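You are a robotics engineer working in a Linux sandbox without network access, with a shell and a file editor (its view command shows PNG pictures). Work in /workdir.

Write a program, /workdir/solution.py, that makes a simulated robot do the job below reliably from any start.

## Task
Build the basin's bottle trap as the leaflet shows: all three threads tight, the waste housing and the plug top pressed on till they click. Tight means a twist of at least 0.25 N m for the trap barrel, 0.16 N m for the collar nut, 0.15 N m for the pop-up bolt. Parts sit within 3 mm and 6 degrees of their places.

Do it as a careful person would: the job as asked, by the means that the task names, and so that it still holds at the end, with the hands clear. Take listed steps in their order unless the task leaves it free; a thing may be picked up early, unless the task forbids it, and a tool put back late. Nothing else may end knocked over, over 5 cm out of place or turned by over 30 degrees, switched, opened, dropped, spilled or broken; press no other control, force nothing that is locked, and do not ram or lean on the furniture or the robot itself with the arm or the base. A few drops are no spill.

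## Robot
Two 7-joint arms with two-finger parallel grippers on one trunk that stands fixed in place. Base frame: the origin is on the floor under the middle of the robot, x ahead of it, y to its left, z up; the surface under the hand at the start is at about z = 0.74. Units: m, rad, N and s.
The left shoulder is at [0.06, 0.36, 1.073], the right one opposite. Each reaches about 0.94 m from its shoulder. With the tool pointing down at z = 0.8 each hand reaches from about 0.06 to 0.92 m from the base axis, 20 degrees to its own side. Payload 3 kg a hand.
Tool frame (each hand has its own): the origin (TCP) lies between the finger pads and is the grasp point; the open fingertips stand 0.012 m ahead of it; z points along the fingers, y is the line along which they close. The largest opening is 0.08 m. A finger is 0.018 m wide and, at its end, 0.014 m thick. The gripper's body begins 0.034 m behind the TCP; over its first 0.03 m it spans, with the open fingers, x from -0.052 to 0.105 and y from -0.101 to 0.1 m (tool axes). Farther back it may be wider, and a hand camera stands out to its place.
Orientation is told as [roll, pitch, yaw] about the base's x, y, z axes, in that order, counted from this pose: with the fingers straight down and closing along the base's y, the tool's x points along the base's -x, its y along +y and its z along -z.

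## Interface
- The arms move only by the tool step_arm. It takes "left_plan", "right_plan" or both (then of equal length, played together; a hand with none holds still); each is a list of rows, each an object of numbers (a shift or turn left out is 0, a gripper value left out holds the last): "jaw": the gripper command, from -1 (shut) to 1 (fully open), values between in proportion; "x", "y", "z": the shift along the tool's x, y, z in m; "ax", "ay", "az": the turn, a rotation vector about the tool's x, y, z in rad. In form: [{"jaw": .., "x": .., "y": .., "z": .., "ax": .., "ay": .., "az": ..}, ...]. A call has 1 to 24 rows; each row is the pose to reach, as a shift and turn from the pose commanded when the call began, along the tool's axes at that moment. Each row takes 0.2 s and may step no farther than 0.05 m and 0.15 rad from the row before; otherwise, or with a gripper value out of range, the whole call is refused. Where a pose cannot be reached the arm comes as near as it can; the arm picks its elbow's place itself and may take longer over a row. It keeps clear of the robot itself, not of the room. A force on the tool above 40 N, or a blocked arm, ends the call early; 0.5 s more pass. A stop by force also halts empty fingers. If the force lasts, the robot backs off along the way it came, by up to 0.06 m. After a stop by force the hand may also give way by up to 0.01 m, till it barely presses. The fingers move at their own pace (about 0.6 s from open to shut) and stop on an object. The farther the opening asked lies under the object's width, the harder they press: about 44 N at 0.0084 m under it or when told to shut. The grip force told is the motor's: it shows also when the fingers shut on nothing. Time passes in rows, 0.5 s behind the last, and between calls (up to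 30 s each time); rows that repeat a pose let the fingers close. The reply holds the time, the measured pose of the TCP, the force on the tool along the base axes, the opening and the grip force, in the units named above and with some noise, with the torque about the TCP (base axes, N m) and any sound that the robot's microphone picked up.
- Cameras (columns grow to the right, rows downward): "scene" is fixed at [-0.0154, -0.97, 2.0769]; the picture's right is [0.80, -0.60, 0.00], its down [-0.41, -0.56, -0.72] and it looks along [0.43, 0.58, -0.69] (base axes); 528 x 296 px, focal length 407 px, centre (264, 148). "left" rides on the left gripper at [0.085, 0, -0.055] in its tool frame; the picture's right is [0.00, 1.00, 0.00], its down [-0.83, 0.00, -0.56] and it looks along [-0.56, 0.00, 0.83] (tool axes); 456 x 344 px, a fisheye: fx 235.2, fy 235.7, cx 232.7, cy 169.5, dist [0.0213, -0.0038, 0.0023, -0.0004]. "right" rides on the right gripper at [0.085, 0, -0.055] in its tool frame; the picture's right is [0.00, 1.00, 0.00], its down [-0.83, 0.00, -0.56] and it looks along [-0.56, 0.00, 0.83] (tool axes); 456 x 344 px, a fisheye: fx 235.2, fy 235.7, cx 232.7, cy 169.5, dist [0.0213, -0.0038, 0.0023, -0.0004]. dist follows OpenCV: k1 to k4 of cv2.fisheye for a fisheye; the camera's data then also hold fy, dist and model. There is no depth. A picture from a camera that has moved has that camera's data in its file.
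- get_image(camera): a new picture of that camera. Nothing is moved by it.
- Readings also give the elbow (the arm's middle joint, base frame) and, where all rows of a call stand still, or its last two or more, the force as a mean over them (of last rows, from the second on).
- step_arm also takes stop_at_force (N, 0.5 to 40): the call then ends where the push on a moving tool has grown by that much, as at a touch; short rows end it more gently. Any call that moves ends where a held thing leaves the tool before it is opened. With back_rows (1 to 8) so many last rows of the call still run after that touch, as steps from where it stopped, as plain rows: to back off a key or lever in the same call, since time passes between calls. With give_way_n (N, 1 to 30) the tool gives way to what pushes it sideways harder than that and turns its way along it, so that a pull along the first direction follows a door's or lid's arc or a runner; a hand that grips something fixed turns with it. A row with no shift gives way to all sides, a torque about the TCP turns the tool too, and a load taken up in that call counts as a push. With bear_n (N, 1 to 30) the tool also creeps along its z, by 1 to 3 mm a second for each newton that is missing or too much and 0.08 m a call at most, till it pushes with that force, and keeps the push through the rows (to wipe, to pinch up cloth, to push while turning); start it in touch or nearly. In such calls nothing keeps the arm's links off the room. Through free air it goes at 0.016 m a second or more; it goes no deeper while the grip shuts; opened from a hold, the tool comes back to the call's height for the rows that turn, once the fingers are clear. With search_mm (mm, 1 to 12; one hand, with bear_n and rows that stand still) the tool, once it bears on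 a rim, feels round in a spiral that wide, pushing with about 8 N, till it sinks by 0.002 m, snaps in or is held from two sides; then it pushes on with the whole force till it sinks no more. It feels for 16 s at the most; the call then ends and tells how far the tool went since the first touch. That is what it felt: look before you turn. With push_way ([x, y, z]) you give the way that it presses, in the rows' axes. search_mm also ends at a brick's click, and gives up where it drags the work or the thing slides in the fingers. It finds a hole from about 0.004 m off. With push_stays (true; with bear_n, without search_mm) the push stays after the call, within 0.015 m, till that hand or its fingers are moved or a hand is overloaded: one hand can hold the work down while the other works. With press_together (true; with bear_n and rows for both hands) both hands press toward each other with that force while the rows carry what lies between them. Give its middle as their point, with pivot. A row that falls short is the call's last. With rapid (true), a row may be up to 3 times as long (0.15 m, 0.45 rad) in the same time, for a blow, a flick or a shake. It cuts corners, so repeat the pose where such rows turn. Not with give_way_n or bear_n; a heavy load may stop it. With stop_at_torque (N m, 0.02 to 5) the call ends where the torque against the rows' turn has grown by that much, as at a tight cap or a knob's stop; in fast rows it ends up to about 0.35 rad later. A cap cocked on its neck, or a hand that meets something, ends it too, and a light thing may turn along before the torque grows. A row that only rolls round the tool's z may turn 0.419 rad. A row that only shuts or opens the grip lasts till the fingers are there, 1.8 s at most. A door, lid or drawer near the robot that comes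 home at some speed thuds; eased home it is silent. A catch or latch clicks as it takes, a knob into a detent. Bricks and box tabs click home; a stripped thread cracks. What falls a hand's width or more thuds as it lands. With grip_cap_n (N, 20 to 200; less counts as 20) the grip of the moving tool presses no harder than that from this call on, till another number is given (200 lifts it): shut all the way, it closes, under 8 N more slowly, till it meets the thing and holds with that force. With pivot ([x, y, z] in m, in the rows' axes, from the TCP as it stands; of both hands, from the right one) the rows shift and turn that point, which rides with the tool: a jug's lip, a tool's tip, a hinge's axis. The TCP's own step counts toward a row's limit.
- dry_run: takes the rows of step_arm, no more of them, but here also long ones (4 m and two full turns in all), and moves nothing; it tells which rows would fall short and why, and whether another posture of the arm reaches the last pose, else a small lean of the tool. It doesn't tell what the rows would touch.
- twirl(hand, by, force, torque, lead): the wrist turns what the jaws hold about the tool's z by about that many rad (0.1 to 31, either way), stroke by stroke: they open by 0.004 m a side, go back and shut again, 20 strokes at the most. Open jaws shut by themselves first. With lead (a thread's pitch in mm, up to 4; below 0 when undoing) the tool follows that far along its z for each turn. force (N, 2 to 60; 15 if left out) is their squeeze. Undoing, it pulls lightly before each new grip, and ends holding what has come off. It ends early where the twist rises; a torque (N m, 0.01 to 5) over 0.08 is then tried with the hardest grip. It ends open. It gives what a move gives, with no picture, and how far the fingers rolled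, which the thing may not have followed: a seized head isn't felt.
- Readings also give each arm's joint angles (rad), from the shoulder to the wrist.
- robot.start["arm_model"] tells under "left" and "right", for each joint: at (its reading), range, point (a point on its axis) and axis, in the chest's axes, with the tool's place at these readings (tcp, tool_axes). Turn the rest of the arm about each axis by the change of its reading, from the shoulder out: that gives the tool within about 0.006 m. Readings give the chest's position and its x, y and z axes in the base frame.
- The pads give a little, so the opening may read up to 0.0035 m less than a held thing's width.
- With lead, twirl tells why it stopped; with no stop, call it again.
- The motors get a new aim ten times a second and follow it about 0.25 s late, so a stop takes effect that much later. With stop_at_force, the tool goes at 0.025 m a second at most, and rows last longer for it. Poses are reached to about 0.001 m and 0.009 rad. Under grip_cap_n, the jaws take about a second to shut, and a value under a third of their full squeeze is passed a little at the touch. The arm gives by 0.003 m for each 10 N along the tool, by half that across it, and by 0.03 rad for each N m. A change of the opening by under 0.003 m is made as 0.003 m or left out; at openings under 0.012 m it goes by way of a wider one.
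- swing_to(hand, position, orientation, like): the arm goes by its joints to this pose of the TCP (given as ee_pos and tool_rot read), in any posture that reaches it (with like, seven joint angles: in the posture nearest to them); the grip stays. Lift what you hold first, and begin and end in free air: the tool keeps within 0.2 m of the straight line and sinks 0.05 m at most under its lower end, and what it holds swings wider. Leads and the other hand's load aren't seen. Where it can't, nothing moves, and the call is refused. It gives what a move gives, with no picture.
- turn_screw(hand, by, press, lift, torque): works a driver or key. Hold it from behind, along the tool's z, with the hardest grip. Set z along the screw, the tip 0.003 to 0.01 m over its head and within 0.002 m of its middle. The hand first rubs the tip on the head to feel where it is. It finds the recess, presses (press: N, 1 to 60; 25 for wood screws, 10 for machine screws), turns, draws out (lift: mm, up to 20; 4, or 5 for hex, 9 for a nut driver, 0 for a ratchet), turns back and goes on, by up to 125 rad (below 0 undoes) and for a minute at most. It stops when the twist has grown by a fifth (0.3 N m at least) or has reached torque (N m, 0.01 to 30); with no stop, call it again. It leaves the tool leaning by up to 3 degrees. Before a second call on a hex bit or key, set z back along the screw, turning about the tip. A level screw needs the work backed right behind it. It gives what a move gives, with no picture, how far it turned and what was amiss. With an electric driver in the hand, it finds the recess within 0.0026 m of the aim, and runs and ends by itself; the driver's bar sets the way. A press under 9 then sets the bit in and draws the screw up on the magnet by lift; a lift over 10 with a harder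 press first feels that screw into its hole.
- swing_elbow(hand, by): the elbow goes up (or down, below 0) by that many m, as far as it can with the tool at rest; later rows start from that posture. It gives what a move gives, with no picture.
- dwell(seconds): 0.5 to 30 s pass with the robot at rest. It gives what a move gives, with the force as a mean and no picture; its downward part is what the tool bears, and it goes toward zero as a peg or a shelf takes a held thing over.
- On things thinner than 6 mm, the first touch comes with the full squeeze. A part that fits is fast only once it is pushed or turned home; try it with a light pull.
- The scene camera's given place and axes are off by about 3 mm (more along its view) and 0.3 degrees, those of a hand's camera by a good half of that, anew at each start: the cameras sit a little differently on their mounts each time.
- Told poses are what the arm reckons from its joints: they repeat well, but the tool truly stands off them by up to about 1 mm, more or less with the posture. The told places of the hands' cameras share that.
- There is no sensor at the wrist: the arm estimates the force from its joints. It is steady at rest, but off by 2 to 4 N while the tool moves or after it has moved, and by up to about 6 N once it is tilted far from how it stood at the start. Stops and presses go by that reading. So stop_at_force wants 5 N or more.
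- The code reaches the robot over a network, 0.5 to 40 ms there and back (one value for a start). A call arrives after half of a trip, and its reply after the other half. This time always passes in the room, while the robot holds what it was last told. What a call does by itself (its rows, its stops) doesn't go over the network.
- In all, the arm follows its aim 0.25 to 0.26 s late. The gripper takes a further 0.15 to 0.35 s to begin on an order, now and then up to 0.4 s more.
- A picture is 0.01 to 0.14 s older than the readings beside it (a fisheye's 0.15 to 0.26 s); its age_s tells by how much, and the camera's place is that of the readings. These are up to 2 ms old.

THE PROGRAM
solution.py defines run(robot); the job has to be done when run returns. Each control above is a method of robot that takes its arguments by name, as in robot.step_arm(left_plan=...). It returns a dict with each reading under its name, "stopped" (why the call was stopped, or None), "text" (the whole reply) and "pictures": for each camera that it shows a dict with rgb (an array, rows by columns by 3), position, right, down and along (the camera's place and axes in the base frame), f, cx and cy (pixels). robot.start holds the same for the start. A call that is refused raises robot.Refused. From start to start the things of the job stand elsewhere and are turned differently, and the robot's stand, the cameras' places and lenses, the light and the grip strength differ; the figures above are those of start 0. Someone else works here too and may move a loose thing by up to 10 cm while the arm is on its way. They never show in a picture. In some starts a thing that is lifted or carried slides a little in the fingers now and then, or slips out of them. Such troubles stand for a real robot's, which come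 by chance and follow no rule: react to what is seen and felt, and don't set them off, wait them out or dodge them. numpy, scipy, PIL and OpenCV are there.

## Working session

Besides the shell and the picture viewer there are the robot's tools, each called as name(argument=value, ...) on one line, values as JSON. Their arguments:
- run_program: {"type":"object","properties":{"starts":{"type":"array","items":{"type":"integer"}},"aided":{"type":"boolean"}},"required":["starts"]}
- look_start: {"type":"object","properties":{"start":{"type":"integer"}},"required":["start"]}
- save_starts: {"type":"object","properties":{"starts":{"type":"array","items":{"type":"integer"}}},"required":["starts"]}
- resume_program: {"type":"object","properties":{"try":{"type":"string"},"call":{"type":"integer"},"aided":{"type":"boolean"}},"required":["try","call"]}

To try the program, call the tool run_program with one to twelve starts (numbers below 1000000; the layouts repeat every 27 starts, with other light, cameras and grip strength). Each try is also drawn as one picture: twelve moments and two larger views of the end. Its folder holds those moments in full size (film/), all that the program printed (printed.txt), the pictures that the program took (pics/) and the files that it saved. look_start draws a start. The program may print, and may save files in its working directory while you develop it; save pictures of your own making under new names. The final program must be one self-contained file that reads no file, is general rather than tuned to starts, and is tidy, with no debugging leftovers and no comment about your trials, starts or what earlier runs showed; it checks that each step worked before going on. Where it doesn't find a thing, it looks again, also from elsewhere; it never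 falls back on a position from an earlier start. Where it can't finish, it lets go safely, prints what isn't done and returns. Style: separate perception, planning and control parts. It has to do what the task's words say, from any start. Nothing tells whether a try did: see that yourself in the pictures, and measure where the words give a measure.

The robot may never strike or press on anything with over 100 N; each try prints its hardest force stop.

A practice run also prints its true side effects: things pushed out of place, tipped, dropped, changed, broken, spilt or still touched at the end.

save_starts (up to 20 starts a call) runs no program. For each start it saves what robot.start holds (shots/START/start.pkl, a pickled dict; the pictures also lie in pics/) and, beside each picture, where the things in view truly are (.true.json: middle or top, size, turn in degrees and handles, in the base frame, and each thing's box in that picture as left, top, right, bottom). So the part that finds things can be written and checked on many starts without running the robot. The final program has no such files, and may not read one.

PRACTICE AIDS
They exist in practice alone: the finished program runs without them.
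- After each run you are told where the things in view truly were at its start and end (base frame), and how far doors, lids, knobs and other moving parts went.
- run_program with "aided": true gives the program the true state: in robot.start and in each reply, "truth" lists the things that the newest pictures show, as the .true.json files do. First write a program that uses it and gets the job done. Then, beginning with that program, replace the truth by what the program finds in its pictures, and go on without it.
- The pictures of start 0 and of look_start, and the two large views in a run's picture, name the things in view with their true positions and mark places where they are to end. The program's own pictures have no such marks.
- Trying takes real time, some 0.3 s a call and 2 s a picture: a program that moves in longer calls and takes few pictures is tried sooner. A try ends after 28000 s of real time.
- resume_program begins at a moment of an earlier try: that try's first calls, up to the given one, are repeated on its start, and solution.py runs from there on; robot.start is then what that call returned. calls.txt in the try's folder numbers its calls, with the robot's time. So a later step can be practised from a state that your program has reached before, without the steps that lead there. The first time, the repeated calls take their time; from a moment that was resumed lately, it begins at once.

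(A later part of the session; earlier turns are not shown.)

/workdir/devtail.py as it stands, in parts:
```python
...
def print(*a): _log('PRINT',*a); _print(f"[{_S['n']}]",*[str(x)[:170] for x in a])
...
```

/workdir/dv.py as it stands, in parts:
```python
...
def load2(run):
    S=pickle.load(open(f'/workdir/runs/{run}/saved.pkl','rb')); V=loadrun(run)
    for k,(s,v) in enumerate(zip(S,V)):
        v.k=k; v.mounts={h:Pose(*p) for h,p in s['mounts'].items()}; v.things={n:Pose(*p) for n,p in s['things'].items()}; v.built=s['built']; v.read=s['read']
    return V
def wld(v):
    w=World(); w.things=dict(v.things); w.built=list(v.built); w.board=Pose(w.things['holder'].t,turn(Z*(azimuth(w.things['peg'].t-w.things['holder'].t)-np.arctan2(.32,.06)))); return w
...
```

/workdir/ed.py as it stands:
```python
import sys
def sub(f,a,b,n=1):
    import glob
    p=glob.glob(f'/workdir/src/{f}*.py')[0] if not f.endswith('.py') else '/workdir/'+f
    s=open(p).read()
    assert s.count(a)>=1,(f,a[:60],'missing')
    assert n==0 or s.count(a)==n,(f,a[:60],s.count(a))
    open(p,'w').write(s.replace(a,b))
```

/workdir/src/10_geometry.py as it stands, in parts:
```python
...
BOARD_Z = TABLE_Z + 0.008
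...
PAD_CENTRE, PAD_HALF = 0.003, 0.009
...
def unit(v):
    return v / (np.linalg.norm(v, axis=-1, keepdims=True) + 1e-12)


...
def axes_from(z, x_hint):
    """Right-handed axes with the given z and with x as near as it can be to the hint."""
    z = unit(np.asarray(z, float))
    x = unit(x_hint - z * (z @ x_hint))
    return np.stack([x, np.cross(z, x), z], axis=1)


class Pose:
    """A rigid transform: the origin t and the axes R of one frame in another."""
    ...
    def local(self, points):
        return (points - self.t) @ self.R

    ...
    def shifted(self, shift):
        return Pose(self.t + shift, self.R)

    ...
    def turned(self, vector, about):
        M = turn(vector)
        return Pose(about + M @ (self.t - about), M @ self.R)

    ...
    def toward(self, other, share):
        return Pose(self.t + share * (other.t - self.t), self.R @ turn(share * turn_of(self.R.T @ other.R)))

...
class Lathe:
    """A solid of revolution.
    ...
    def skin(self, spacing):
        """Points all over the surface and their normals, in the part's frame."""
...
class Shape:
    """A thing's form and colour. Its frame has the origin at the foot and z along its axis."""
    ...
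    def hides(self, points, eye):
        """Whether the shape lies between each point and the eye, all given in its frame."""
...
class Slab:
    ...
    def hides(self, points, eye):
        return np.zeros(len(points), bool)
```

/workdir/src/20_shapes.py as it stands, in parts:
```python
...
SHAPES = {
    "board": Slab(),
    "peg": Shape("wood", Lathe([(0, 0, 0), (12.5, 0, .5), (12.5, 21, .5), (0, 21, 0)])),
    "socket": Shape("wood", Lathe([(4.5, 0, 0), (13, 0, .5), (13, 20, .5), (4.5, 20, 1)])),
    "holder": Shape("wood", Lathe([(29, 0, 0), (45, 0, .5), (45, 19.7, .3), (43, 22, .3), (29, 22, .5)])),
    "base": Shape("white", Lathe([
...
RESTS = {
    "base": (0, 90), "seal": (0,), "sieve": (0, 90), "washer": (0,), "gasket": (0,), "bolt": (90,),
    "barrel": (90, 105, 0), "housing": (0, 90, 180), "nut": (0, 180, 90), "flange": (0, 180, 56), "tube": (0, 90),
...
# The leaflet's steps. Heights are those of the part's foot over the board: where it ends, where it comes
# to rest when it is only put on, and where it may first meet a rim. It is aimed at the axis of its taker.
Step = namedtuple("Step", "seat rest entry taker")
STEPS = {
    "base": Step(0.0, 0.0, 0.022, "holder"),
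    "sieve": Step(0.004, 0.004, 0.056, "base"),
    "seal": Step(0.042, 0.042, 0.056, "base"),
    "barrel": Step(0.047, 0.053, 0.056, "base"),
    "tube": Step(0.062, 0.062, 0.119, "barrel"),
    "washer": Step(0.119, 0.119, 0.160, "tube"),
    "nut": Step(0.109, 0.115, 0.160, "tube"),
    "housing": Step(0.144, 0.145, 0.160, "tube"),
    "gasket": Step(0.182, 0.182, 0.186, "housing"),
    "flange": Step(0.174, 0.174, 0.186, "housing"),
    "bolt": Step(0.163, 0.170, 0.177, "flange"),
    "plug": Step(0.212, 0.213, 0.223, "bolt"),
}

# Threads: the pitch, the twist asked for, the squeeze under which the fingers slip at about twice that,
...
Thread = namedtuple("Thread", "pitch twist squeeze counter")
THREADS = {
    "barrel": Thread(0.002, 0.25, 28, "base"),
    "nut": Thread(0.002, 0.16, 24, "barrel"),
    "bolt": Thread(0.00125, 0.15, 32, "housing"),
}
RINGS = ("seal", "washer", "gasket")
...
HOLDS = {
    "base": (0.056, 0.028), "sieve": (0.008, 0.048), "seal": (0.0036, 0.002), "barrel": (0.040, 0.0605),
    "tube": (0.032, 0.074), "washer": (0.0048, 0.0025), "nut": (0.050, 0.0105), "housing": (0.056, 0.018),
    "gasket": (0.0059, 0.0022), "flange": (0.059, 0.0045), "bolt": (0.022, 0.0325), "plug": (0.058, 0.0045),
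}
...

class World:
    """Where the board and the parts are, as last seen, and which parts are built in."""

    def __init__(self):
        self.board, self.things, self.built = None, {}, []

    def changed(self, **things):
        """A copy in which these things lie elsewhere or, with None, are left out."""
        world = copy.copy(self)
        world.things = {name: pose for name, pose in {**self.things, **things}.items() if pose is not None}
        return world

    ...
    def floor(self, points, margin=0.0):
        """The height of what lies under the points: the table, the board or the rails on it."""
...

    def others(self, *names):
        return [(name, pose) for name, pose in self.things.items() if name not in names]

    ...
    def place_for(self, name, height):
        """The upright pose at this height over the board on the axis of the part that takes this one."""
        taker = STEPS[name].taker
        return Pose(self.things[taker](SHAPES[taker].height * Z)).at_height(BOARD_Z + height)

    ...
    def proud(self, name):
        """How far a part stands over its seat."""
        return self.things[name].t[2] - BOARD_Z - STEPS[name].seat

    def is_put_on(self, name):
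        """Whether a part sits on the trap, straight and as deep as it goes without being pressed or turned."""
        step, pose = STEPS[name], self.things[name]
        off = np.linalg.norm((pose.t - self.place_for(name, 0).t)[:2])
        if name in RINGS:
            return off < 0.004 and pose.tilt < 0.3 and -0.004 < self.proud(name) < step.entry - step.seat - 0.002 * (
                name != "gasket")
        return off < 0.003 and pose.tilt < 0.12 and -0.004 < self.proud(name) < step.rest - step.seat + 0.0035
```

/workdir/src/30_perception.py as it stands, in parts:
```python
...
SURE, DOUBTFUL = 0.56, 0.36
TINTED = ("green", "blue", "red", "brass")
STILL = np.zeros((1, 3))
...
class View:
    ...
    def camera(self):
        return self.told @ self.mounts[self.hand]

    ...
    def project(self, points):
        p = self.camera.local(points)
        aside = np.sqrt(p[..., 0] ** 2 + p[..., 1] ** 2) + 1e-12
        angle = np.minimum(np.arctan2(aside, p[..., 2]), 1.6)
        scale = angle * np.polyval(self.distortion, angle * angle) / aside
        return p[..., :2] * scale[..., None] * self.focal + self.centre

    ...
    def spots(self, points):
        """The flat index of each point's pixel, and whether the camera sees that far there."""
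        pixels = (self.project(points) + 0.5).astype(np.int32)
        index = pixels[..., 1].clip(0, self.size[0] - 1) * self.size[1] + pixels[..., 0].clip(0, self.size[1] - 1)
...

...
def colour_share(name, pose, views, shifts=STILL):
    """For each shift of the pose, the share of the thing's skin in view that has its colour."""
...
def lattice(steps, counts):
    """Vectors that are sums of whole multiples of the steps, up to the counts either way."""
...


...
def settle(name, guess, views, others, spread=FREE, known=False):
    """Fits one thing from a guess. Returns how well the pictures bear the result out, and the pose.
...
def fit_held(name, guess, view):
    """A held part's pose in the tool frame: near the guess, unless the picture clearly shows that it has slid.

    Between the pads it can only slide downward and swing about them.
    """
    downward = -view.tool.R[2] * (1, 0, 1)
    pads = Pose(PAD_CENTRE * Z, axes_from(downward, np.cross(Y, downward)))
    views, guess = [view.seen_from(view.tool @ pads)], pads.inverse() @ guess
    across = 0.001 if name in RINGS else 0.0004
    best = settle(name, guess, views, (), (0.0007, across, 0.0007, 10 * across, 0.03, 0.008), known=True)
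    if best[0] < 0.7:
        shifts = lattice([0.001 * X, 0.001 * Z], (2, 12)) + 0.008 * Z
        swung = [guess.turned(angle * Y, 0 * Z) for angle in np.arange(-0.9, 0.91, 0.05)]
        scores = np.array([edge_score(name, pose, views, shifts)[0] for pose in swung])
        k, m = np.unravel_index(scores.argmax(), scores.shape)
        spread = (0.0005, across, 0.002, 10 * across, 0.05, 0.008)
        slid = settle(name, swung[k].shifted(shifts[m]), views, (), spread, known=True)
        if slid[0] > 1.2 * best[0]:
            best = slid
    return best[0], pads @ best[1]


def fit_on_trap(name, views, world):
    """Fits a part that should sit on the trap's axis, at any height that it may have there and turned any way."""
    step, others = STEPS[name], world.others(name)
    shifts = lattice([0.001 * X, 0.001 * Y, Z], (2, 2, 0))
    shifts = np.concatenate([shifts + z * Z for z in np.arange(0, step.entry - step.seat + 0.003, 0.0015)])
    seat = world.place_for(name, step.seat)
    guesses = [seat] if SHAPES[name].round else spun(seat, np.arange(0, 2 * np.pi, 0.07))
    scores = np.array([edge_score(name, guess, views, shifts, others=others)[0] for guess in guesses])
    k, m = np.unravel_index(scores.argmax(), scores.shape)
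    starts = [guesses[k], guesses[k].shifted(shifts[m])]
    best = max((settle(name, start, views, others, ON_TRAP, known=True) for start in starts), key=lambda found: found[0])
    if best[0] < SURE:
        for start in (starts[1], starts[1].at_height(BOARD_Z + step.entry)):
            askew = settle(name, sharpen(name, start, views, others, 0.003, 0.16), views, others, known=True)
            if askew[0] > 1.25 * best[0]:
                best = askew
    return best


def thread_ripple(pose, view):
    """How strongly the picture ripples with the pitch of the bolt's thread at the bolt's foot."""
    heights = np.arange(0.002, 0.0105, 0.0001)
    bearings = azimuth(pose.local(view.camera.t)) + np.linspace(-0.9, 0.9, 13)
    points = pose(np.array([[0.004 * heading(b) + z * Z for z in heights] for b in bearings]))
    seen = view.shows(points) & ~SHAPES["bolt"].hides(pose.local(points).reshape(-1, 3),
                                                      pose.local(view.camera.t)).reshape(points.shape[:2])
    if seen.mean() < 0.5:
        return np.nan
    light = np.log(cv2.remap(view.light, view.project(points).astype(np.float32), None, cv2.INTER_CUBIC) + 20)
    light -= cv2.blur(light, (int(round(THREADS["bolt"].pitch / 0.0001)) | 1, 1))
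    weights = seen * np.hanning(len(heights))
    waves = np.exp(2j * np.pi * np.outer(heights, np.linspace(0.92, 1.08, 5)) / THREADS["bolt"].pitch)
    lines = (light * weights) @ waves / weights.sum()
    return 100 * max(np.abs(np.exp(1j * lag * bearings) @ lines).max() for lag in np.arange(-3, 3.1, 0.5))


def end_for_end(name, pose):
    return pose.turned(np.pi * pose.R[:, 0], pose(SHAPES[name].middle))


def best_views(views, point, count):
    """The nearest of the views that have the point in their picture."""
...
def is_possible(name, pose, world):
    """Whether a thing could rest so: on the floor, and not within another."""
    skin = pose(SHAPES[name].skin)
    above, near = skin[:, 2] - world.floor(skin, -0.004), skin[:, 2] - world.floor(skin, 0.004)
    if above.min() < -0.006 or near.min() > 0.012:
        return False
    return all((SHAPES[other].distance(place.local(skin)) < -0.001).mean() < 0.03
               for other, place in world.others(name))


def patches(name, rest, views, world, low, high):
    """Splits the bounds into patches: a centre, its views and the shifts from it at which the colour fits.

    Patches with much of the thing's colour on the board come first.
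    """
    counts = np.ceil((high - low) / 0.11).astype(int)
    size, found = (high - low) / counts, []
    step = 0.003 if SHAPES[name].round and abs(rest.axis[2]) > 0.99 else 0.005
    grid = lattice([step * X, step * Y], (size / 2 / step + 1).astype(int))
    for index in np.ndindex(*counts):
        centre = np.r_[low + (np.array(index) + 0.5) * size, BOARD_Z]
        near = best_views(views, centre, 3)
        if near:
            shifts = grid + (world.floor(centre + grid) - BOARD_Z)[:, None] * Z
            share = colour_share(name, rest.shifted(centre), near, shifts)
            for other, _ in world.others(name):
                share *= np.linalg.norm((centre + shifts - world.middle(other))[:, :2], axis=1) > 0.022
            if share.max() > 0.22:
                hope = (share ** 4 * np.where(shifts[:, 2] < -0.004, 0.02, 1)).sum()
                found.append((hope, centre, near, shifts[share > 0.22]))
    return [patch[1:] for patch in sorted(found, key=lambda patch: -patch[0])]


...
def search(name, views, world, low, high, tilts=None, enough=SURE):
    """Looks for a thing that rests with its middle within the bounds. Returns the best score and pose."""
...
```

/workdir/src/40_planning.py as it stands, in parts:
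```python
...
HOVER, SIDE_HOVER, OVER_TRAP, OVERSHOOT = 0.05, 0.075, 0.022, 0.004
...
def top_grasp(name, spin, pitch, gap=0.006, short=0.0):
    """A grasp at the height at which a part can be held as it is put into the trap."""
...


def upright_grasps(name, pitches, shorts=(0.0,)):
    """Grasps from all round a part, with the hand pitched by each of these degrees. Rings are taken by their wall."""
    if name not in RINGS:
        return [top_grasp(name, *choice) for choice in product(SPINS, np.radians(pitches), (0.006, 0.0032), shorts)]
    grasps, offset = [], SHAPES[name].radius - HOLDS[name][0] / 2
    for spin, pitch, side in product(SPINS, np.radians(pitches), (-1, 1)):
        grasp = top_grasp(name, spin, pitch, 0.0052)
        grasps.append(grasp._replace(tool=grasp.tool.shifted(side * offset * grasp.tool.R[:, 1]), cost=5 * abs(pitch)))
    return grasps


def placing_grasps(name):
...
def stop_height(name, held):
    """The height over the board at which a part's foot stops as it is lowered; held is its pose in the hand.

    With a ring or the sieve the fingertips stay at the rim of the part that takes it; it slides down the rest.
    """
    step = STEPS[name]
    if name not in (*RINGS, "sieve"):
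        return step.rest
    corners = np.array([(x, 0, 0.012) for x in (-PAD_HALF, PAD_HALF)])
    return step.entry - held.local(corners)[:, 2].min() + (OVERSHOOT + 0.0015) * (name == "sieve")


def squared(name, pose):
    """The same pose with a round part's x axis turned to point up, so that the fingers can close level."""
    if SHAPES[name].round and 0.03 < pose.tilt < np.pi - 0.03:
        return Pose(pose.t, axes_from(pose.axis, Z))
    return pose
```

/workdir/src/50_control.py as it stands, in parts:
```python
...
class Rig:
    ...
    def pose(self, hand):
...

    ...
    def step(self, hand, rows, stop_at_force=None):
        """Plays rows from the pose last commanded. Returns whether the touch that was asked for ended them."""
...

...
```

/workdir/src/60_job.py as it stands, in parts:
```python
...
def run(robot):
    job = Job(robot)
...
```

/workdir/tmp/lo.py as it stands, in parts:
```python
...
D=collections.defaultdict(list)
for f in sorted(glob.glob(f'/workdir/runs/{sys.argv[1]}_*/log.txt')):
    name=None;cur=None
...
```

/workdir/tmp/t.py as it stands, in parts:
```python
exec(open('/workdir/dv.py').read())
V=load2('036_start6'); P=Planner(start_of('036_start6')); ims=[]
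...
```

```bash
cd /workdir && cat > tmp/e.py <<'E'
from ed import sub
sub('20','''    "seal": Shape("blue"''','''    "stem": Shape("green", Lathe([(0, 36, 0), (4, 36, 0), (4, 57, 0), (3, 58, .3), (0, 58, 0)])),
    "seal": Shape("blue"''')
sub('30','''def colour_share(name, pose, views, shifts=STILL):
    """For each shift of the pose, the share of the thing's skin in view that has its colour."""
    shape, matching, in_view = SHAPES[name], 0, 1
    for view in views:
        eye = pose.local(view.camera.t)
        points = shape.skin[(unit(eye - shape.skin) * shape.normals).sum(axis=1) > 0.4]
        points = points[np.linspace(0, len(points) - 1, 24).astype(int)]
        index, seen = view.spots(pose(points[~shape.hides(points, eye)]) + shifts[:, None])
''','''def colour_share(name, pose, views, shifts=STILL, others=()):
    """For each shift of the pose, the share of the thing's skin in view that has its colour."""
    shape, matching, in_view = SHAPES[name], 0, 1
    for view in views:
        eye = view.camera.t
        points = shape.skin[(unit(pose.local(eye) - shape.skin) * shape.normals).sum(axis=1) > 0.4]
        points = pose(points[np.linspace(0, len(points) - 1, 48 if others else 24).astype(int)])
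        for thing, place in ((name, pose), *others):
            points = points[~SHAPES[thing].hides(place.local(points), place.local(eye))]
        index, seen = view.spots(points + shifts[:, None])
''')
sub('30','''    step, others = STEPS[name], world.others(name)
    shifts = lattice([0.001 * X, 0.001 * Y, Z], (2, 2, 0))
    shifts = np.concatenate([shifts + z * Z for z in np.arange(0, step.entry - step.seat + 0.003, 0.0015)])
    seat = world.place_for(name, step.seat)
''','''    step, others, seat = STEPS[name], world.others(name), world.place_for(name, STEPS[name].seat)
    name = "stem" if name == "sieve" else name
    shifts = lattice([0.001 * X, 0.001 * Y, Z], (2, 2, 0))
    shifts = np.concatenate([shifts + z * Z for z in np.arange(0, step.entry - step.seat + 0.003, 0.0015)])
''')
E
python - <<'E'
import sys; sys.path.insert(0,'/workdir'); exec(open('/workdir/tmp/e.py').read())
E
cat > tmp/pn.py <<'E'
exec(open('/workdir/dv.py').read())
import re,sys,collections
from multiprocessing import Pool
def work(run):
    V=load2(run); out=[]; seen=set(); order=list(STEPS)
    for l in open(f'/workdir/runs/{run}/log.txt'):
        m=re.search(r'fit_on_trap (\w+) \(([v0-9 ]+)\)',l)
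        if not m: continue
        name=m.group(1); vs=[V[int(k[1:])] for k in m.group(2).split()]
        if len(vs)>3 or (name,int(vs[0].name)//60) in seen: continue
        seen.add((name,int(vs[0].name)//60))
        w=wld(vs[-1]); raw={k:t for v in vs for k,t in v.raw.items()}
        for nm in (name, order[min(order.index(name)+1,11)]):
            if STEPS[nm].taker not in w.things or (nm!=name and name=='plug'): continue
            w2=w.changed(**({} if nm==name else {nm:None}))
            s,p=fit_on_trap(nm,vs,w2); sh='stem' if nm=='sieve' else nm
            there=nm in raw and np.linalg.norm(np.array(raw[nm]['centre'][:2])-w.board.t[:2])<0.025
            err=(p(SHAPES[nm].middle)[2]-raw[nm]['centre'][2])*1000 if there else np.nan
            out.append((nm,there,s,colour_share(sh,p,vs,others=w2.others(nm))[0],err,run[9:]+'@'+vs[-1].name))
            if nm==name: w.things[nm]=p
    return out
runs=[r.split('/')[-1] for r in sorted(glob.glob(f'/workdir/runs/{sys.argv[1]}_*'))]
R=sum(Pool(2).map(work,runs,1),[])
for nm in STEPS:
    for there in (True,False):
        r=sorted([x for x in R if x[0]==nm and x[1]==there],key=lambda x:x[2])
        if r: print(nm,'+' if there else '-',len(r),' '.join(f'{x[2]:.2f}/{x[3]:.2f}'+(f'[{x[4]:.0f} {x[5]}]' if abs(x[4])>2 else '') for x in (r[:9]+[x for x in r[9:] if abs(x[4])>2] if there else r[-6:])), 'colour',f'{min(x[3] for x in r):.2f}..{max(x[3] for x in r):.2f}')
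E
time python tmp/pn.py 036
```

```text
sieve + 12 0.43/0.99 0.43/0.99 0.46/0.99 0.46/0.99 0.50/0.99 0.51/0.99 0.54/0.99 0.55/0.99 0.55/0.99 colour 0.99..0.99
seal + 10 0.52/0.75 0.53/0.84 0.61/0.93 0.62/0.89 0.62/0.87 0.63/0.89 0.64/0.89 0.64/0.87 0.70/0.89 colour 0.75..0.93
seal - 12 0.31/0.00 0.31/0.00 0.33/0.00 0.34/0.00 0.35/0.00 0.48/0.00 colour 0.00..0.00
barrel + 48 0.46/0.65[-3 10@1379] 0.49/0.63 0.50/0.52 0.50/0.86[-3 10@1823] 0.51/0.63 0.52/0.94 0.52/0.97[-3 8@518] 0.53/0.75 0.54/0.84 0.55/0.98[-2 5@467] 0.57/0.82[-3 10@1019] 0.57/0.97[-2 4@525] 0.58/0.74[-2 0@209] colour 0.52..0.98
barrel - 10 0.17/0.50 0.19/0.50 0.20/0.62 0.21/0.44 0.22/0.61 0.23/0.64 colour 0.26..0.64
tube + 26 0.24/0.69[54 10@1823] 0.28/0.91[-7 5@938] 0.29/0.44[50 15@1097] 0.32/0.83 0.62/0.99 0.63/0.83 0.63/0.99 0.65/0.98 0.66/0.98 colour 0.44..0.99
tube - 30 0.34/0.92 0.34/0.99 0.35/0.98 0.36/0.99 0.37/0.99 0.41/0.99 colour 0.81..0.99
washer + 11 0.38/0.00[-37 10@928] 0.42/0.93 0.43/0.92 0.45/0.95[-7 8@416] 0.46/0.92 0.47/0.97 0.48/0.94 0.50/0.90 0.51/0.93 0.52/0.98[-5 4@420] colour 0.00..0.98
washer - 9 0.36/0.00 0.36/0.00 0.36/0.00 0.38/0.00 0.39/0.00 0.43/0.00 colour 0.00..0.00
nut + 29 0.20/0.90[54 10@1245] 0.27/0.62[-3 10@1151] 0.41/0.52 0.45/0.73 0.49/0.69 0.53/0.72 0.55/0.62 0.57/0.99 0.58/0.99 colour 0.52..0.99
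nut - 12 0.35/0.53 0.37/0.83 0.37/0.53 0.40/0.63 0.41/0.68 0.43/0.86 colour 0.36..0.86
housing + 10 0.60/0.68 0.61/0.51 0.62/0.61 0.63/0.71 0.65/0.65 0.65/0.83 0.65/0.58 0.67/0.64 0.69/0.66 colour 0.51..0.83
housing - 29 0.21/0.57 0.22/0.74 0.23/0.31 0.24/0.73 0.27/0.41 0.29/0.77 colour 0.31..0.92
gasket + 6 0.77/0.98 0.79/0.84 0.81/0.81 0.82/0.90 0.83/0.82 0.84/0.93 colour 0.81..0.98
gasket - 10 0.38/0.00 0.39/0.02 0.40/0.00 0.40/0.22 0.42/0.00 0.43/0.00 colour 0.00..0.22
flange + 6 0.70/0.99 0.71/0.98 0.73/0.97 0.75/0.99 0.76/0.99 0.80/0.98 colour 0.97..0.99
flange - 6 0.41/0.92 0.43/0.92 0.43/0.93 0.44/0.95 0.47/0.89 0.48/0.94 colour 0.89..0.95
bolt + 17 0.46/0.82 0.49/0.97 0.50/0.74 0.52/0.93 0.55/0.95 0.55/0.97[2 15@923] 0.56/0.93 0.56/0.74 0.57/0.95 colour 0.74..0.98
bolt - 6 0.14/0.02 0.14/0.00 0.14/0.00 0.14/0.01 0.17/0.02 0.21/0.01 colour 0.00..0.02
plug + 14 0.65/0.98 0.65/0.98 0.65/0.99 0.65/0.99 0.70/0.95 0.70/0.95 0.71/0.98 0.71/0.98 0.72/0.96 colour 0.86..0.99
plug - 17 0.27/0.76 0.30/0.86 0.31/0.72 0.32/0.76 0.33/0.81 0.33/0.81 colour 0.72..0.96
real	4m27.753s
user	7m48.477s
sys	0m18.381s
```

```bash
cd /workdir && cat > tmp/held.py <<'E'
exec(open('/workdir/dv.py').read())
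import re,sys,collections,pickle
def P5(s):
    w=s.split(); t=np.array(list(map(float,w[:3])))/1000; ti=np.radians(float(w[3][1:])); return t,ti
D=collections.defaultdict(list); S=[]
for run in [r.split('/')[-1] for r in sorted(glob.glob(f'/workdir/runs/{sys.argv[1]}_*'))]:
    V=load2(run); first=None
    for l in open(f'/workdir/runs/{run}/log.txt'):
        w=l.split()
        if len(w)>2 and w[2]=='put_on': first='new'; k=0
        elif len(w)>2 and w[2] in('lower','recover'): first=None
        m=re.search(r'fit_held (\w+) <([^>]*)> v(\d+) -> \((\S+) <([^>]*)>.*mid\[([^\]]*)\]',l)
        if m and first is not None:
            name=m.group(1); v=V[int(m.group(3))]
            mid=np.array(eval('['+m.group(6)+']')); d=(P5(m.group(5))[0]-P5(m.group(2))[0])
            if isinstance(first,str): first=(P5(m.group(2)),v.tool.local(mid)-d*0,P5(m.group(5)),m.group(2)); continue
            if name not in v.raw: continue
            true=v.tool.local(np.array(v.raw[name]['centre'])); est=v.tool.local(mid)
            # nominal middle: undo the changes of foot and tilt, in the tool's xz plane
            def middle(p): 
                s=-np.sign(p[0][0]+1e-9) if abs(p[0][0])>0.0015 else 0
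                return p[0]+SHAPES[name].middle[2]*np.array([s*np.sin(p[1]),0,np.cos(p[1])])
            nom=est+middle(first[0])-middle(P5(m.group(5)))
            D[name].append(np.r_[est-true,nom-true]*1000)
for n,a in D.items():
    a=np.array(a); print(f'{n:8}',len(a),'fit',a[:,:3].mean(0).round(1),a[:,:3].std(0).round(1),'nominal',a[:,3:].mean(0).round(1),a[:,3:].std(0).round(1))
    if n in('bolt',): print(a.round(1))
E
python tmp/held.py '03[56]'
```

```text
sieve    12 fit [-0.1  0.2 -0.4] [1.1 0.7 0.6] nominal [-0.4 -0.1 -0.2] [1.  0.4 0.8]
seal     9 fit [-0.3 -0.4  1. ] [0.6 0.8 1. ] nominal [-0.2 -0.6  0.9] [0.8 0.7 0.9]
barrel   9 fit [-1.4  0.2 -0.1] [0.9 0.9 1.1] nominal [-0.2 -0.2 -0.4] [1.  0.9 1.5]
tube     8 fit [0.4 0.2 0.1] [0.4 0.5 0.3] nominal [ 0.4 -0.1 -1.3] [0.9 0.5 3.1]
washer   9 fit [-0.1  0.7  0.7] [0.6 0.7 1. ] nominal [-0.4  0.3  0.6] [0.5 0.5 0.6]
nut      8 fit [-0.9 -0.   0.5] [0.4 0.9 0.5] nominal [-0.6 -0.3  0. ] [0.6 0.6 0.5]
housing  8 fit [-0.3 -0.1  0.5] [0.8 0.5 0.5] nominal [-0.1 -0.2  0.1] [1.4 0.3 0.4]
gasket   6 fit [-0.1 -0.1  0.3] [0.8 1.  0.4] nominal [ 0.2  0.3 -0.2] [0.7 0.5 1.1]
flange   13 fit [-0.8  0.1  0.8] [1.1 0.9 0.4] nominal [-0.2  0.1 -0.3] [1.2 0.4 1.3]
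bolt     7 fit [-0.   0.5  1.7] [2.5 0.7 1. ] nominal [0.6 0.1 0.7] [1.8 0.5 1.8]
[[ 3.1  0.   0.9  2.3 -0.4 -0.5]
 [ 2.7  0.6  0.1  2.4  0.   1.3]
 [-3.4  0.9  2.4 -1.7 -0.3 -0.9]
 [-2.7  0.8  3.4  0.7  0.8  1.4]
 [-1.4 -0.9  1.4  0.5 -0.4 -0.2]
 [ 2.5  0.7  1.5  2.2  0.4 -0.5]
 [-1.   1.3  2.4 -2.2  0.6  4.7]]
plug     5 fit [1.  0.4 1.8] [1.4 0.4 1.3] nominal [1.7 0.1 0.5] [0.8 0.3 0.5]
```

```bash
cd /workdir && cp -r src tmp/src_036 && cat > tmp/e.py <<'E'
from ed import sub
# ---- shapes
sub('20','''"sieve": (0, 90), "washer": (0,), "gasket"''','''"sieve": (0, 90), "washer": (0, 180), "gasket"''')
sub('20','''# to rest when it is only put on, and where it may first meet a rim. It is aimed at the axis of its taker.
Step = namedtuple("Step", "seat rest entry taker")
STEPS = {
    "base": Step(0.0, 0.0, 0.022, "holder"),
    "sieve": Step(0.004, 0.004, 0.056, "base"),
    "seal": Step(0.042, 0.042, 0.056, "base"),
    "barrel": Step(0.047, 0.053, 0.056, "base"),
    "tube": Step(0.062, 0.062, 0.119, "barrel"),
    "washer": Step(0.119, 0.119, 0.160, "tube"),
    "nut": Step(0.109, 0.115, 0.160, "tube"),
    "housing": Step(0.144, 0.145, 0.160, "tube"),
    "gasket": Step(0.182, 0.182, 0.186, "housing"),
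    "flange": Step(0.174, 0.174, 0.186, "housing"),
    "bolt": Step(0.163, 0.170, 0.177, "flange"),
    "plug": Step(0.212, 0.213, 0.223, "bolt"),
}
''','''# to rest when it is only put on, and where it may first meet a rim. It is aimed at the axis of its taker,
# and has gone in if the hand stops no more than the slack too high.
Step = namedtuple("Step", "seat rest entry taker slack")
STEPS = {
    "base": Step(0.0, 0.0, 0.022, "holder", 0.005),
    "sieve": Step(0.004, 0.004, 0.056, "base", 0.001),
    "seal": Step(0.042, 0.042, 0.056, "base", np.inf),
    "barrel": Step(0.047, 0.053, 0.056, "base", 0.0018),
    "tube": Step(0.062, 0.062, 0.119, "barrel", 0.003),
    "washer": Step(0.119, 0.119, 0.160, "tube", np.inf),
    "nut": Step(0.109, 0.115, 0.160, "tube", 0.0025),
    "housing": Step(0.144, 0.145, 0.160, "tube", 0.003),
    "gasket": Step(0.182, 0.182, 0.186, "housing", np.inf),
    "flange": Step(0.174, 0.174, 0.186, "housing", 0.0),
    "bolt": Step(0.163, 0.170, 0.177, "flange", 0.0026),
    "plug": Step(0.212, 0.213, 0.223, "bolt", 0.003),
}
# With these parts the fingertips have to stay over a rim, at this height; let go, the part slides down the rest.
FINGER_STOPS = {"sieve": 0.0615, "seal": 0.056, "washer": 0.160, "gasket": 0.186, "flange": 0.1935}
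''')
sub('20','''Thread(0.002, 0.25, 28, "base")''','''Thread(0.002, 0.25, 29, "base")''')
sub('20','''Thread(0.00125, 0.15, 32, "housing")''','''Thread(0.00125, 0.15, 42, "housing")''')
sub('20','''"flange": (0.059, 0.0045)''','''"flange": (0.059, 0.0095)''')
sub('20','''    def others(self, *names):''','''    def at_easel(self, points):
        """Whether points lie behind the board where the leaflet stands, whose drawings look like the parts."""
        if self.board is None:
            return np.zeros(points.shape[:-1], bool)
        x, y, _ = np.moveaxis(self.board.local(points), -1, 0)
        return (x > 0.138) & (y > -0.37) & (y < 0.16)

    def lay(self, name, pose):
        """Notes a loose part's pose, raised out of its floor if it was seen a little too low."""
        skin = pose(SHAPES[name].skin)
        lift = np.clip((self.floor(skin, -0.003) - skin[:, 2]).max(), 0, 0.005)
        self.things[name] = squared(name, pose.shifted(lift * Z))

    def others(self, *names):''')
sub('20','''        step, pose = STEPS[name], self.things[name]
        off = np.linalg.norm((pose.t - self.place_for(name, 0).t)[:2])
        if name in RINGS:
            return off < 0.004 and pose.tilt < 0.3 and -0.004 < self.proud(name) < step.entry - step.seat - 0.002 * (
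                name != "gasket")
        return off < 0.003 and pose.tilt < 0.12 and -0.004 < self.proud(name) < step.rest - step.seat + 0.0035
''','''        step, pose = STEPS[name], self.things[name]
        off = np.linalg.norm((pose.t - self.place_for(name, 0).t)[:2])
        if name in RINGS:
            straight, highest = off < 0.004 and pose.tilt < 0.3, max(step.entry - 0.002, step.rest + 0.004)
        else:
            straight, highest = off < 0.003 and pose.tilt < 0.12, step.rest + 0.0035
        return straight and step.seat - 0.004 < pose.t[2] - BOARD_Z < highest
''')
sub('20','''class World:''','''def squared(name, pose):
    """The same pose with a round part's x axis turned to point up, so that the fingers can close level."""
    if SHAPES[name].round and 0.03 < pose.tilt < np.pi - 0.03:
        return Pose(pose.t, axes_from(pose.axis, Z))
    return pose


def end_for_end(name, pose):
    return pose.turned(np.pi * pose.R[:, 0], pose(SHAPES[name].middle))


class World:''')
sub('40','''

def squared(name, pose):
    """The same pose with a round part's x axis turned to point up, so that the fingers can close level."""
    if SHAPES[name].round and 0.03 < pose.tilt < np.pi - 0.03:
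        return Pose(pose.t, axes_from(pose.axis, Z))
    return pose
''','')
sub('30','''def end_for_end(name, pose):
    return pose.turned(np.pi * pose.R[:, 0], pose(SHAPES[name].middle))


''','')
# ---- perception
sub('30','''TINTED = ("green", "blue", "red", "brass")''','''# The trap's own rims bear out some parts even where they are missing; these need a higher score there.
SEEN_ON_TRAP = {"tube": 0.5, "nut": 0.44, "housing": 0.45, "flange": 0.58, "plug": 0.48}
TINTED = ("green", "blue", "red", "brass")''')
sub('30','''    best = settle(name, guess, views, (), (0.0007, across, 0.0007, 10 * across, 0.03, 0.008), known=True)
    if best[0] < 0.7:''','''    score, near = settle(name, guess, views, (), (0.0007, across, 0.0007, 10 * across, 0.03, 0.008), known=True)
    best = (score, guess.toward(near, 0.5))
    if score < 0.7:''')
sub('30','''        if slid[0] > 1.2 * best[0]:''','''        if slid[0] > 1.2 * score:''')
sub('30','''            if askew[0] > 1.25 * best[0]:
                best = askew
    return best
''','''            if askew[0] > 1.25 * best[0]:
                best = askew
    return best[0] * (colour_share(name, best[1], views, others=others)[0] > 0.35), best[1]
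''')
sub('30','''    light = np.log(cv2.remap(view.light, view.project(points).astype(np.float32), None, cv2.INTER_CUBIC) + 20)
''','''    light = np.log(cv2.remap(view.light, view.project(points).astype(np.float32), None, cv2.INTER_CUBIC).clip(0) + 20)
''')
sub('30','''    if above.min() < -0.006 or near.min() > 0.012:''','''    if above.min() < -0.006 or near.min() > 0.012 or world.at_easel(pose(SHAPES[name].middle)):''')
sub('30','''            share = colour_share(name, rest.shifted(centre), near, shifts)
''','''            share = colour_share(name, rest.shifted(centre), near, shifts) * ~world.at_easel(centre + shifts)
''')
# ---- planning
sub('40','''    """The height over the board at which a part's foot stops as it is lowered; held is its pose in the hand.

    With a ring or the sieve the fingertips stay at the rim of the part that takes it; it slides down the rest.
    """
    step = STEPS[name]
    if name not in (*RINGS, "sieve"):
        return step.rest
    corners = np.array([(x, 0, 0.012) for x in (-PAD_HALF, PAD_HALF)])
    return step.entry - held.local(corners)[:, 2].min() + (OVERSHOOT + 0.0015) * (name == "sieve")
''','''    """The height over the board at which a part's foot stops as it is lowered; held is its pose in the hand."""
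    corners = np.array([(x, 0, 0.012) for x in (-PAD_HALF, PAD_HALF)])
    return max(STEPS[name].rest, FINGER_STOPS.get(name, 0) - held.local(corners)[:, 2].min())
''')
sub('40','''        grasp = top_grasp(name, spin, pitch, 0.0052)
        grasps.append(grasp._replace(tool=grasp.tool.shifted(side * offset * grasp.tool.R[:, 1]), cost=5 * abs(pitch)))
''','''        grasp = top_grasp(name, spin, pitch, 0.0052)
        deeper = min(PAD_HALF * abs(np.sin(pitch)), HOLDS[name][1] - 0.001)
        shift = side * offset * grasp.tool.R[:, 1] - deeper * Z
        grasps.append(grasp._replace(tool=grasp.tool.shifted(shift), cost=7 * abs(pitch)))
''')
E
python - <<'E'
import sys; sys.path.insert(0,'/workdir'); exec(open('/workdir/tmp/e.py').read())
E
cat tmp/plan.py; sed -n 1,94p src/10_geometry.py | grep -v '^$' | head -75
```

```text
import os; os.environ['OMP_NUM_THREADS']=os.environ['OPENBLAS_NUM_THREADS']='1'
import sys,json; sys.path.insert(0,'/workdir')
from dv import *
def world_of(st):
    T={}
    for f in glob.glob(f'/workdir/shots/{st}/pics/*.true.json'): T.update({TN[t['name']]:t for t in json.load(open(f))['things'] if t['name'] in TN})
    w=World(); P={k:tpose(t) for k,t in T.items()}
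    det=glob.glob(f'/workdir/tmp/det_031_start{216+st}.pkl')
    if det:
        D=pickle.load(open(det[0],'rb'))['things']
        for k in STEPS:
            if k not in P or (T[k]['tilt'] and (st,k) not in((2,'barrel'),(8,'washer'))): P[k]=Pose(*D[k])
    if 'base' not in P: P['base']=Pose([0.79,0.07 if st==19 else -0.03,BOARD_Z])
    w.set_board(Pose([*P['base'].t[:2],BOARD_Z]))
    for k in STEPS:
        if k in P:
            p=P[k]
            if k=='barrel' and not det:
                s=np.sign(p.R[2,1]); p=p.turned(-0.19*s*p.axis*(1 if np.cross(p.axis,p.R[:,0])[2]*s>0 else -1),p.t)
            sk=p(SHAPES[k].skin); d=(sk[:,2]-w.floor(sk)).min(); w.things[k]=squared(k,p.shifted(-d*Z))
    w.built=['base']; return w
def desc(c): return f"{c.hand[0]}{np.degrees(np.arctan2(c.grasp.tool.R[2,0],-c.grasp.tool.R[2,2])):.0f}/{c.cost:.1f}"
def aside(pl,w,n):
    c=pl.to_free_spot(w,n)
    if c is None: return f'{n[:4]}:CANT '
    w.things[n]=squared(n,c.targets[pl.put_costs(w,c.hand,n,c.grasp,c.targets).argmin()]); return f'{n[:4]}>{desc(c)} '
def one(st):
    start=pickle.load(open(f'/workdir/shots/{st}/start.pkl','rb')); pl=Planner(start); w=world_of(st); out=f'{st:2d} {np.round(w.board.t[:2],2)} '; t0=time.time()
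    for n in w.loose()[3:]:
        if w.aside(n)<0.14 and pl.will_be_blocked(w,n): out+=aside(pl,w,n)
    out+='| '
    for n in list(STEPS)[1:]:
        if n in w.things:
            c=pl.to_trap(w,n)
            if c is None: out+=aside(pl,w,n); c=pl.to_trap(w,n)
            if c is None: out+=f'{n[:4]}:NONE '
            elif c.cost>c.grasp.cost+1.5: out+=f'{n[:4]}:{desc(c)} '
        w.things[n]=w.place_for(n,STEPS[n].seat); w.built.append(n)
        if n in THREADS:
            S=[s for s in (pl.sweep(w,h,n) for h in HANDS) if s]; s=min(S,key=lambda s:s.cost) if S else None
            a=pl.outlet_turn(w,n)
            if a is None: out+=f'[{n[:4]} NOHOLD] '; continue
            w=w.with_trap(lambda p:p.turned(-a*Z,p.t)); c=pl.counter(w,n)
            out+=f'[{s.hand[0]}{s.angle:.1f}/{s.cost:.1f} {c.hand[0]}{np.degrees(azimuth((upright(w.things[THREADS[n].counter])@c.grasp.tool).axis)):.0f} {c.lift or ""} {c.sweep.angle:.1f}/{c.cost:.1f}] '
    return out+f't{time.time()-t0:.0f}'
def plot(w,tools=(),sc=1000,label=''):
    im=np.full((int(0.4*sc),int(0.9*sc),3),255,np.uint8); c=w.board.t
    def px(p): return np.c_[(c[1]+0.45-p[:,1])*sc,(c[0]+0.2-p[:,0])*sc].astype(int)
    cv2.polylines(im,[px(w.board(np.array([[a*BOARD_HALF[0],b*BOARD_HALF[1],0] for a,b in((1,1),(1,-1),(-1,-1),(-1,1))])))],True,(0,0,0))
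    for n,p in w.things.items():
        for u in px(p(SHAPES[n].skin)): cv2.circle(im,tuple(int(a) for a in u),1,(120,120,120),-1)
        cv2.putText(im,n+(f' {np.degrees(p.tilt):.0f}' if p.tilt>0.03 else ''),tuple(int(a) for a in px(p.t[None])[0]),0,0.45,(255,0,0),1)
    for t,o in tools:
        for u in px(t(hand_probes(o)[0])): cv2.circle(im,tuple(int(a) for a in u),1,(0,0,255),-1)
    cv2.putText(im,label,(5,20),0,0.7,(0,0,0),2); return im
if __name__=='__main__':
    from multiprocessing import Pool
    with Pool(2) as p:
        for o in p.imap(one,[int(a) for a in sys.argv[1:]]): print(o,flush=True)
"""Builds a basin's bottle trap from its loose parts with two arms.
Perception fits solids of revolution to the edges in the hand cameras' pictures.
Planning picks grasps and hand poses that the arms reach and that touch nothing.
Control moves the arms, guards every contact and works the threads.
The job goes through the leaflet's steps and checks each before the next.
"""
import copy
import time
from collections import namedtuple
from itertools import islice, pairwise, product
import cv2
import numpy as np
from scipy.spatial.transform import Rotation
# ======================================================================
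# Geometry
# ======================================================================
X, Y, Z = np.eye(3)
HANDS = ("left", "right")
TABLE_Z = 0.740
BOARD_Z = TABLE_Z + 0.008
BOARD_HALF = np.array([0.1275, 0.37])
PAD_CENTRE, PAD_HALF = 0.003, 0.009
SPINS = np.linspace(0, 2 * np.pi, 24, endpoint=False)
def unit(v):
    return v / (np.linalg.norm(v, axis=-1, keepdims=True) + 1e-12)
def heading(angle):
    return np.array([np.cos(angle), np.sin(angle), 0.0])
def azimuth(v):
    return float(np.arctan2(v[1], v[0]))
def wrap(angle):
    return (angle + np.pi) % (2 * np.pi) - np.pi
def between(a, b):
    """The angle between two unit vectors."""
    return float(np.arccos(np.clip(a @ b, -1, 1)))
def turn(vector):
    """The rotation matrix of a rotation vector."""
    return cv2.Rodrigues(np.asarray(vector, float))[0]
def turn_of(matrix):
    """The rotation vector of a rotation matrix."""
    return Rotation.from_matrix(matrix).as_rotvec()
def axes_from(z, x_hint):
    """Right-handed axes with the given z and with x as near as it can be to the hint."""
    z = unit(np.asarray(z, float))
    x = unit(x_hint - z * (z @ x_hint))
    return np.stack([x, np.cross(z, x), z], axis=1)
class Pose:
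    """A rigid transform: the origin t and the axes R of one frame in another."""
    def __init__(self, t=(0, 0, 0), R=np.eye(3)):
        self.t, self.R = np.array(t, float), np.array(R, float)
    def __call__(self, points):
        return points @ self.R.T + self.t
    def __matmul__(self, other):
        return Pose(self(other.t), self.R @ other.R)
    def local(self, points):
        return (points - self.t) @ self.R
    def inverse(self):
        return Pose(-self.t @ self.R, self.R.T)
    def shifted(self, shift):
        return Pose(self.t + shift, self.R)
    def backed(self, distance):
        """The pose drawn back along its own z."""
        return self.shifted(-distance * self.axis)
    def at_height(self, z):
        return self.shifted((z - self.t[2]) * Z)
```

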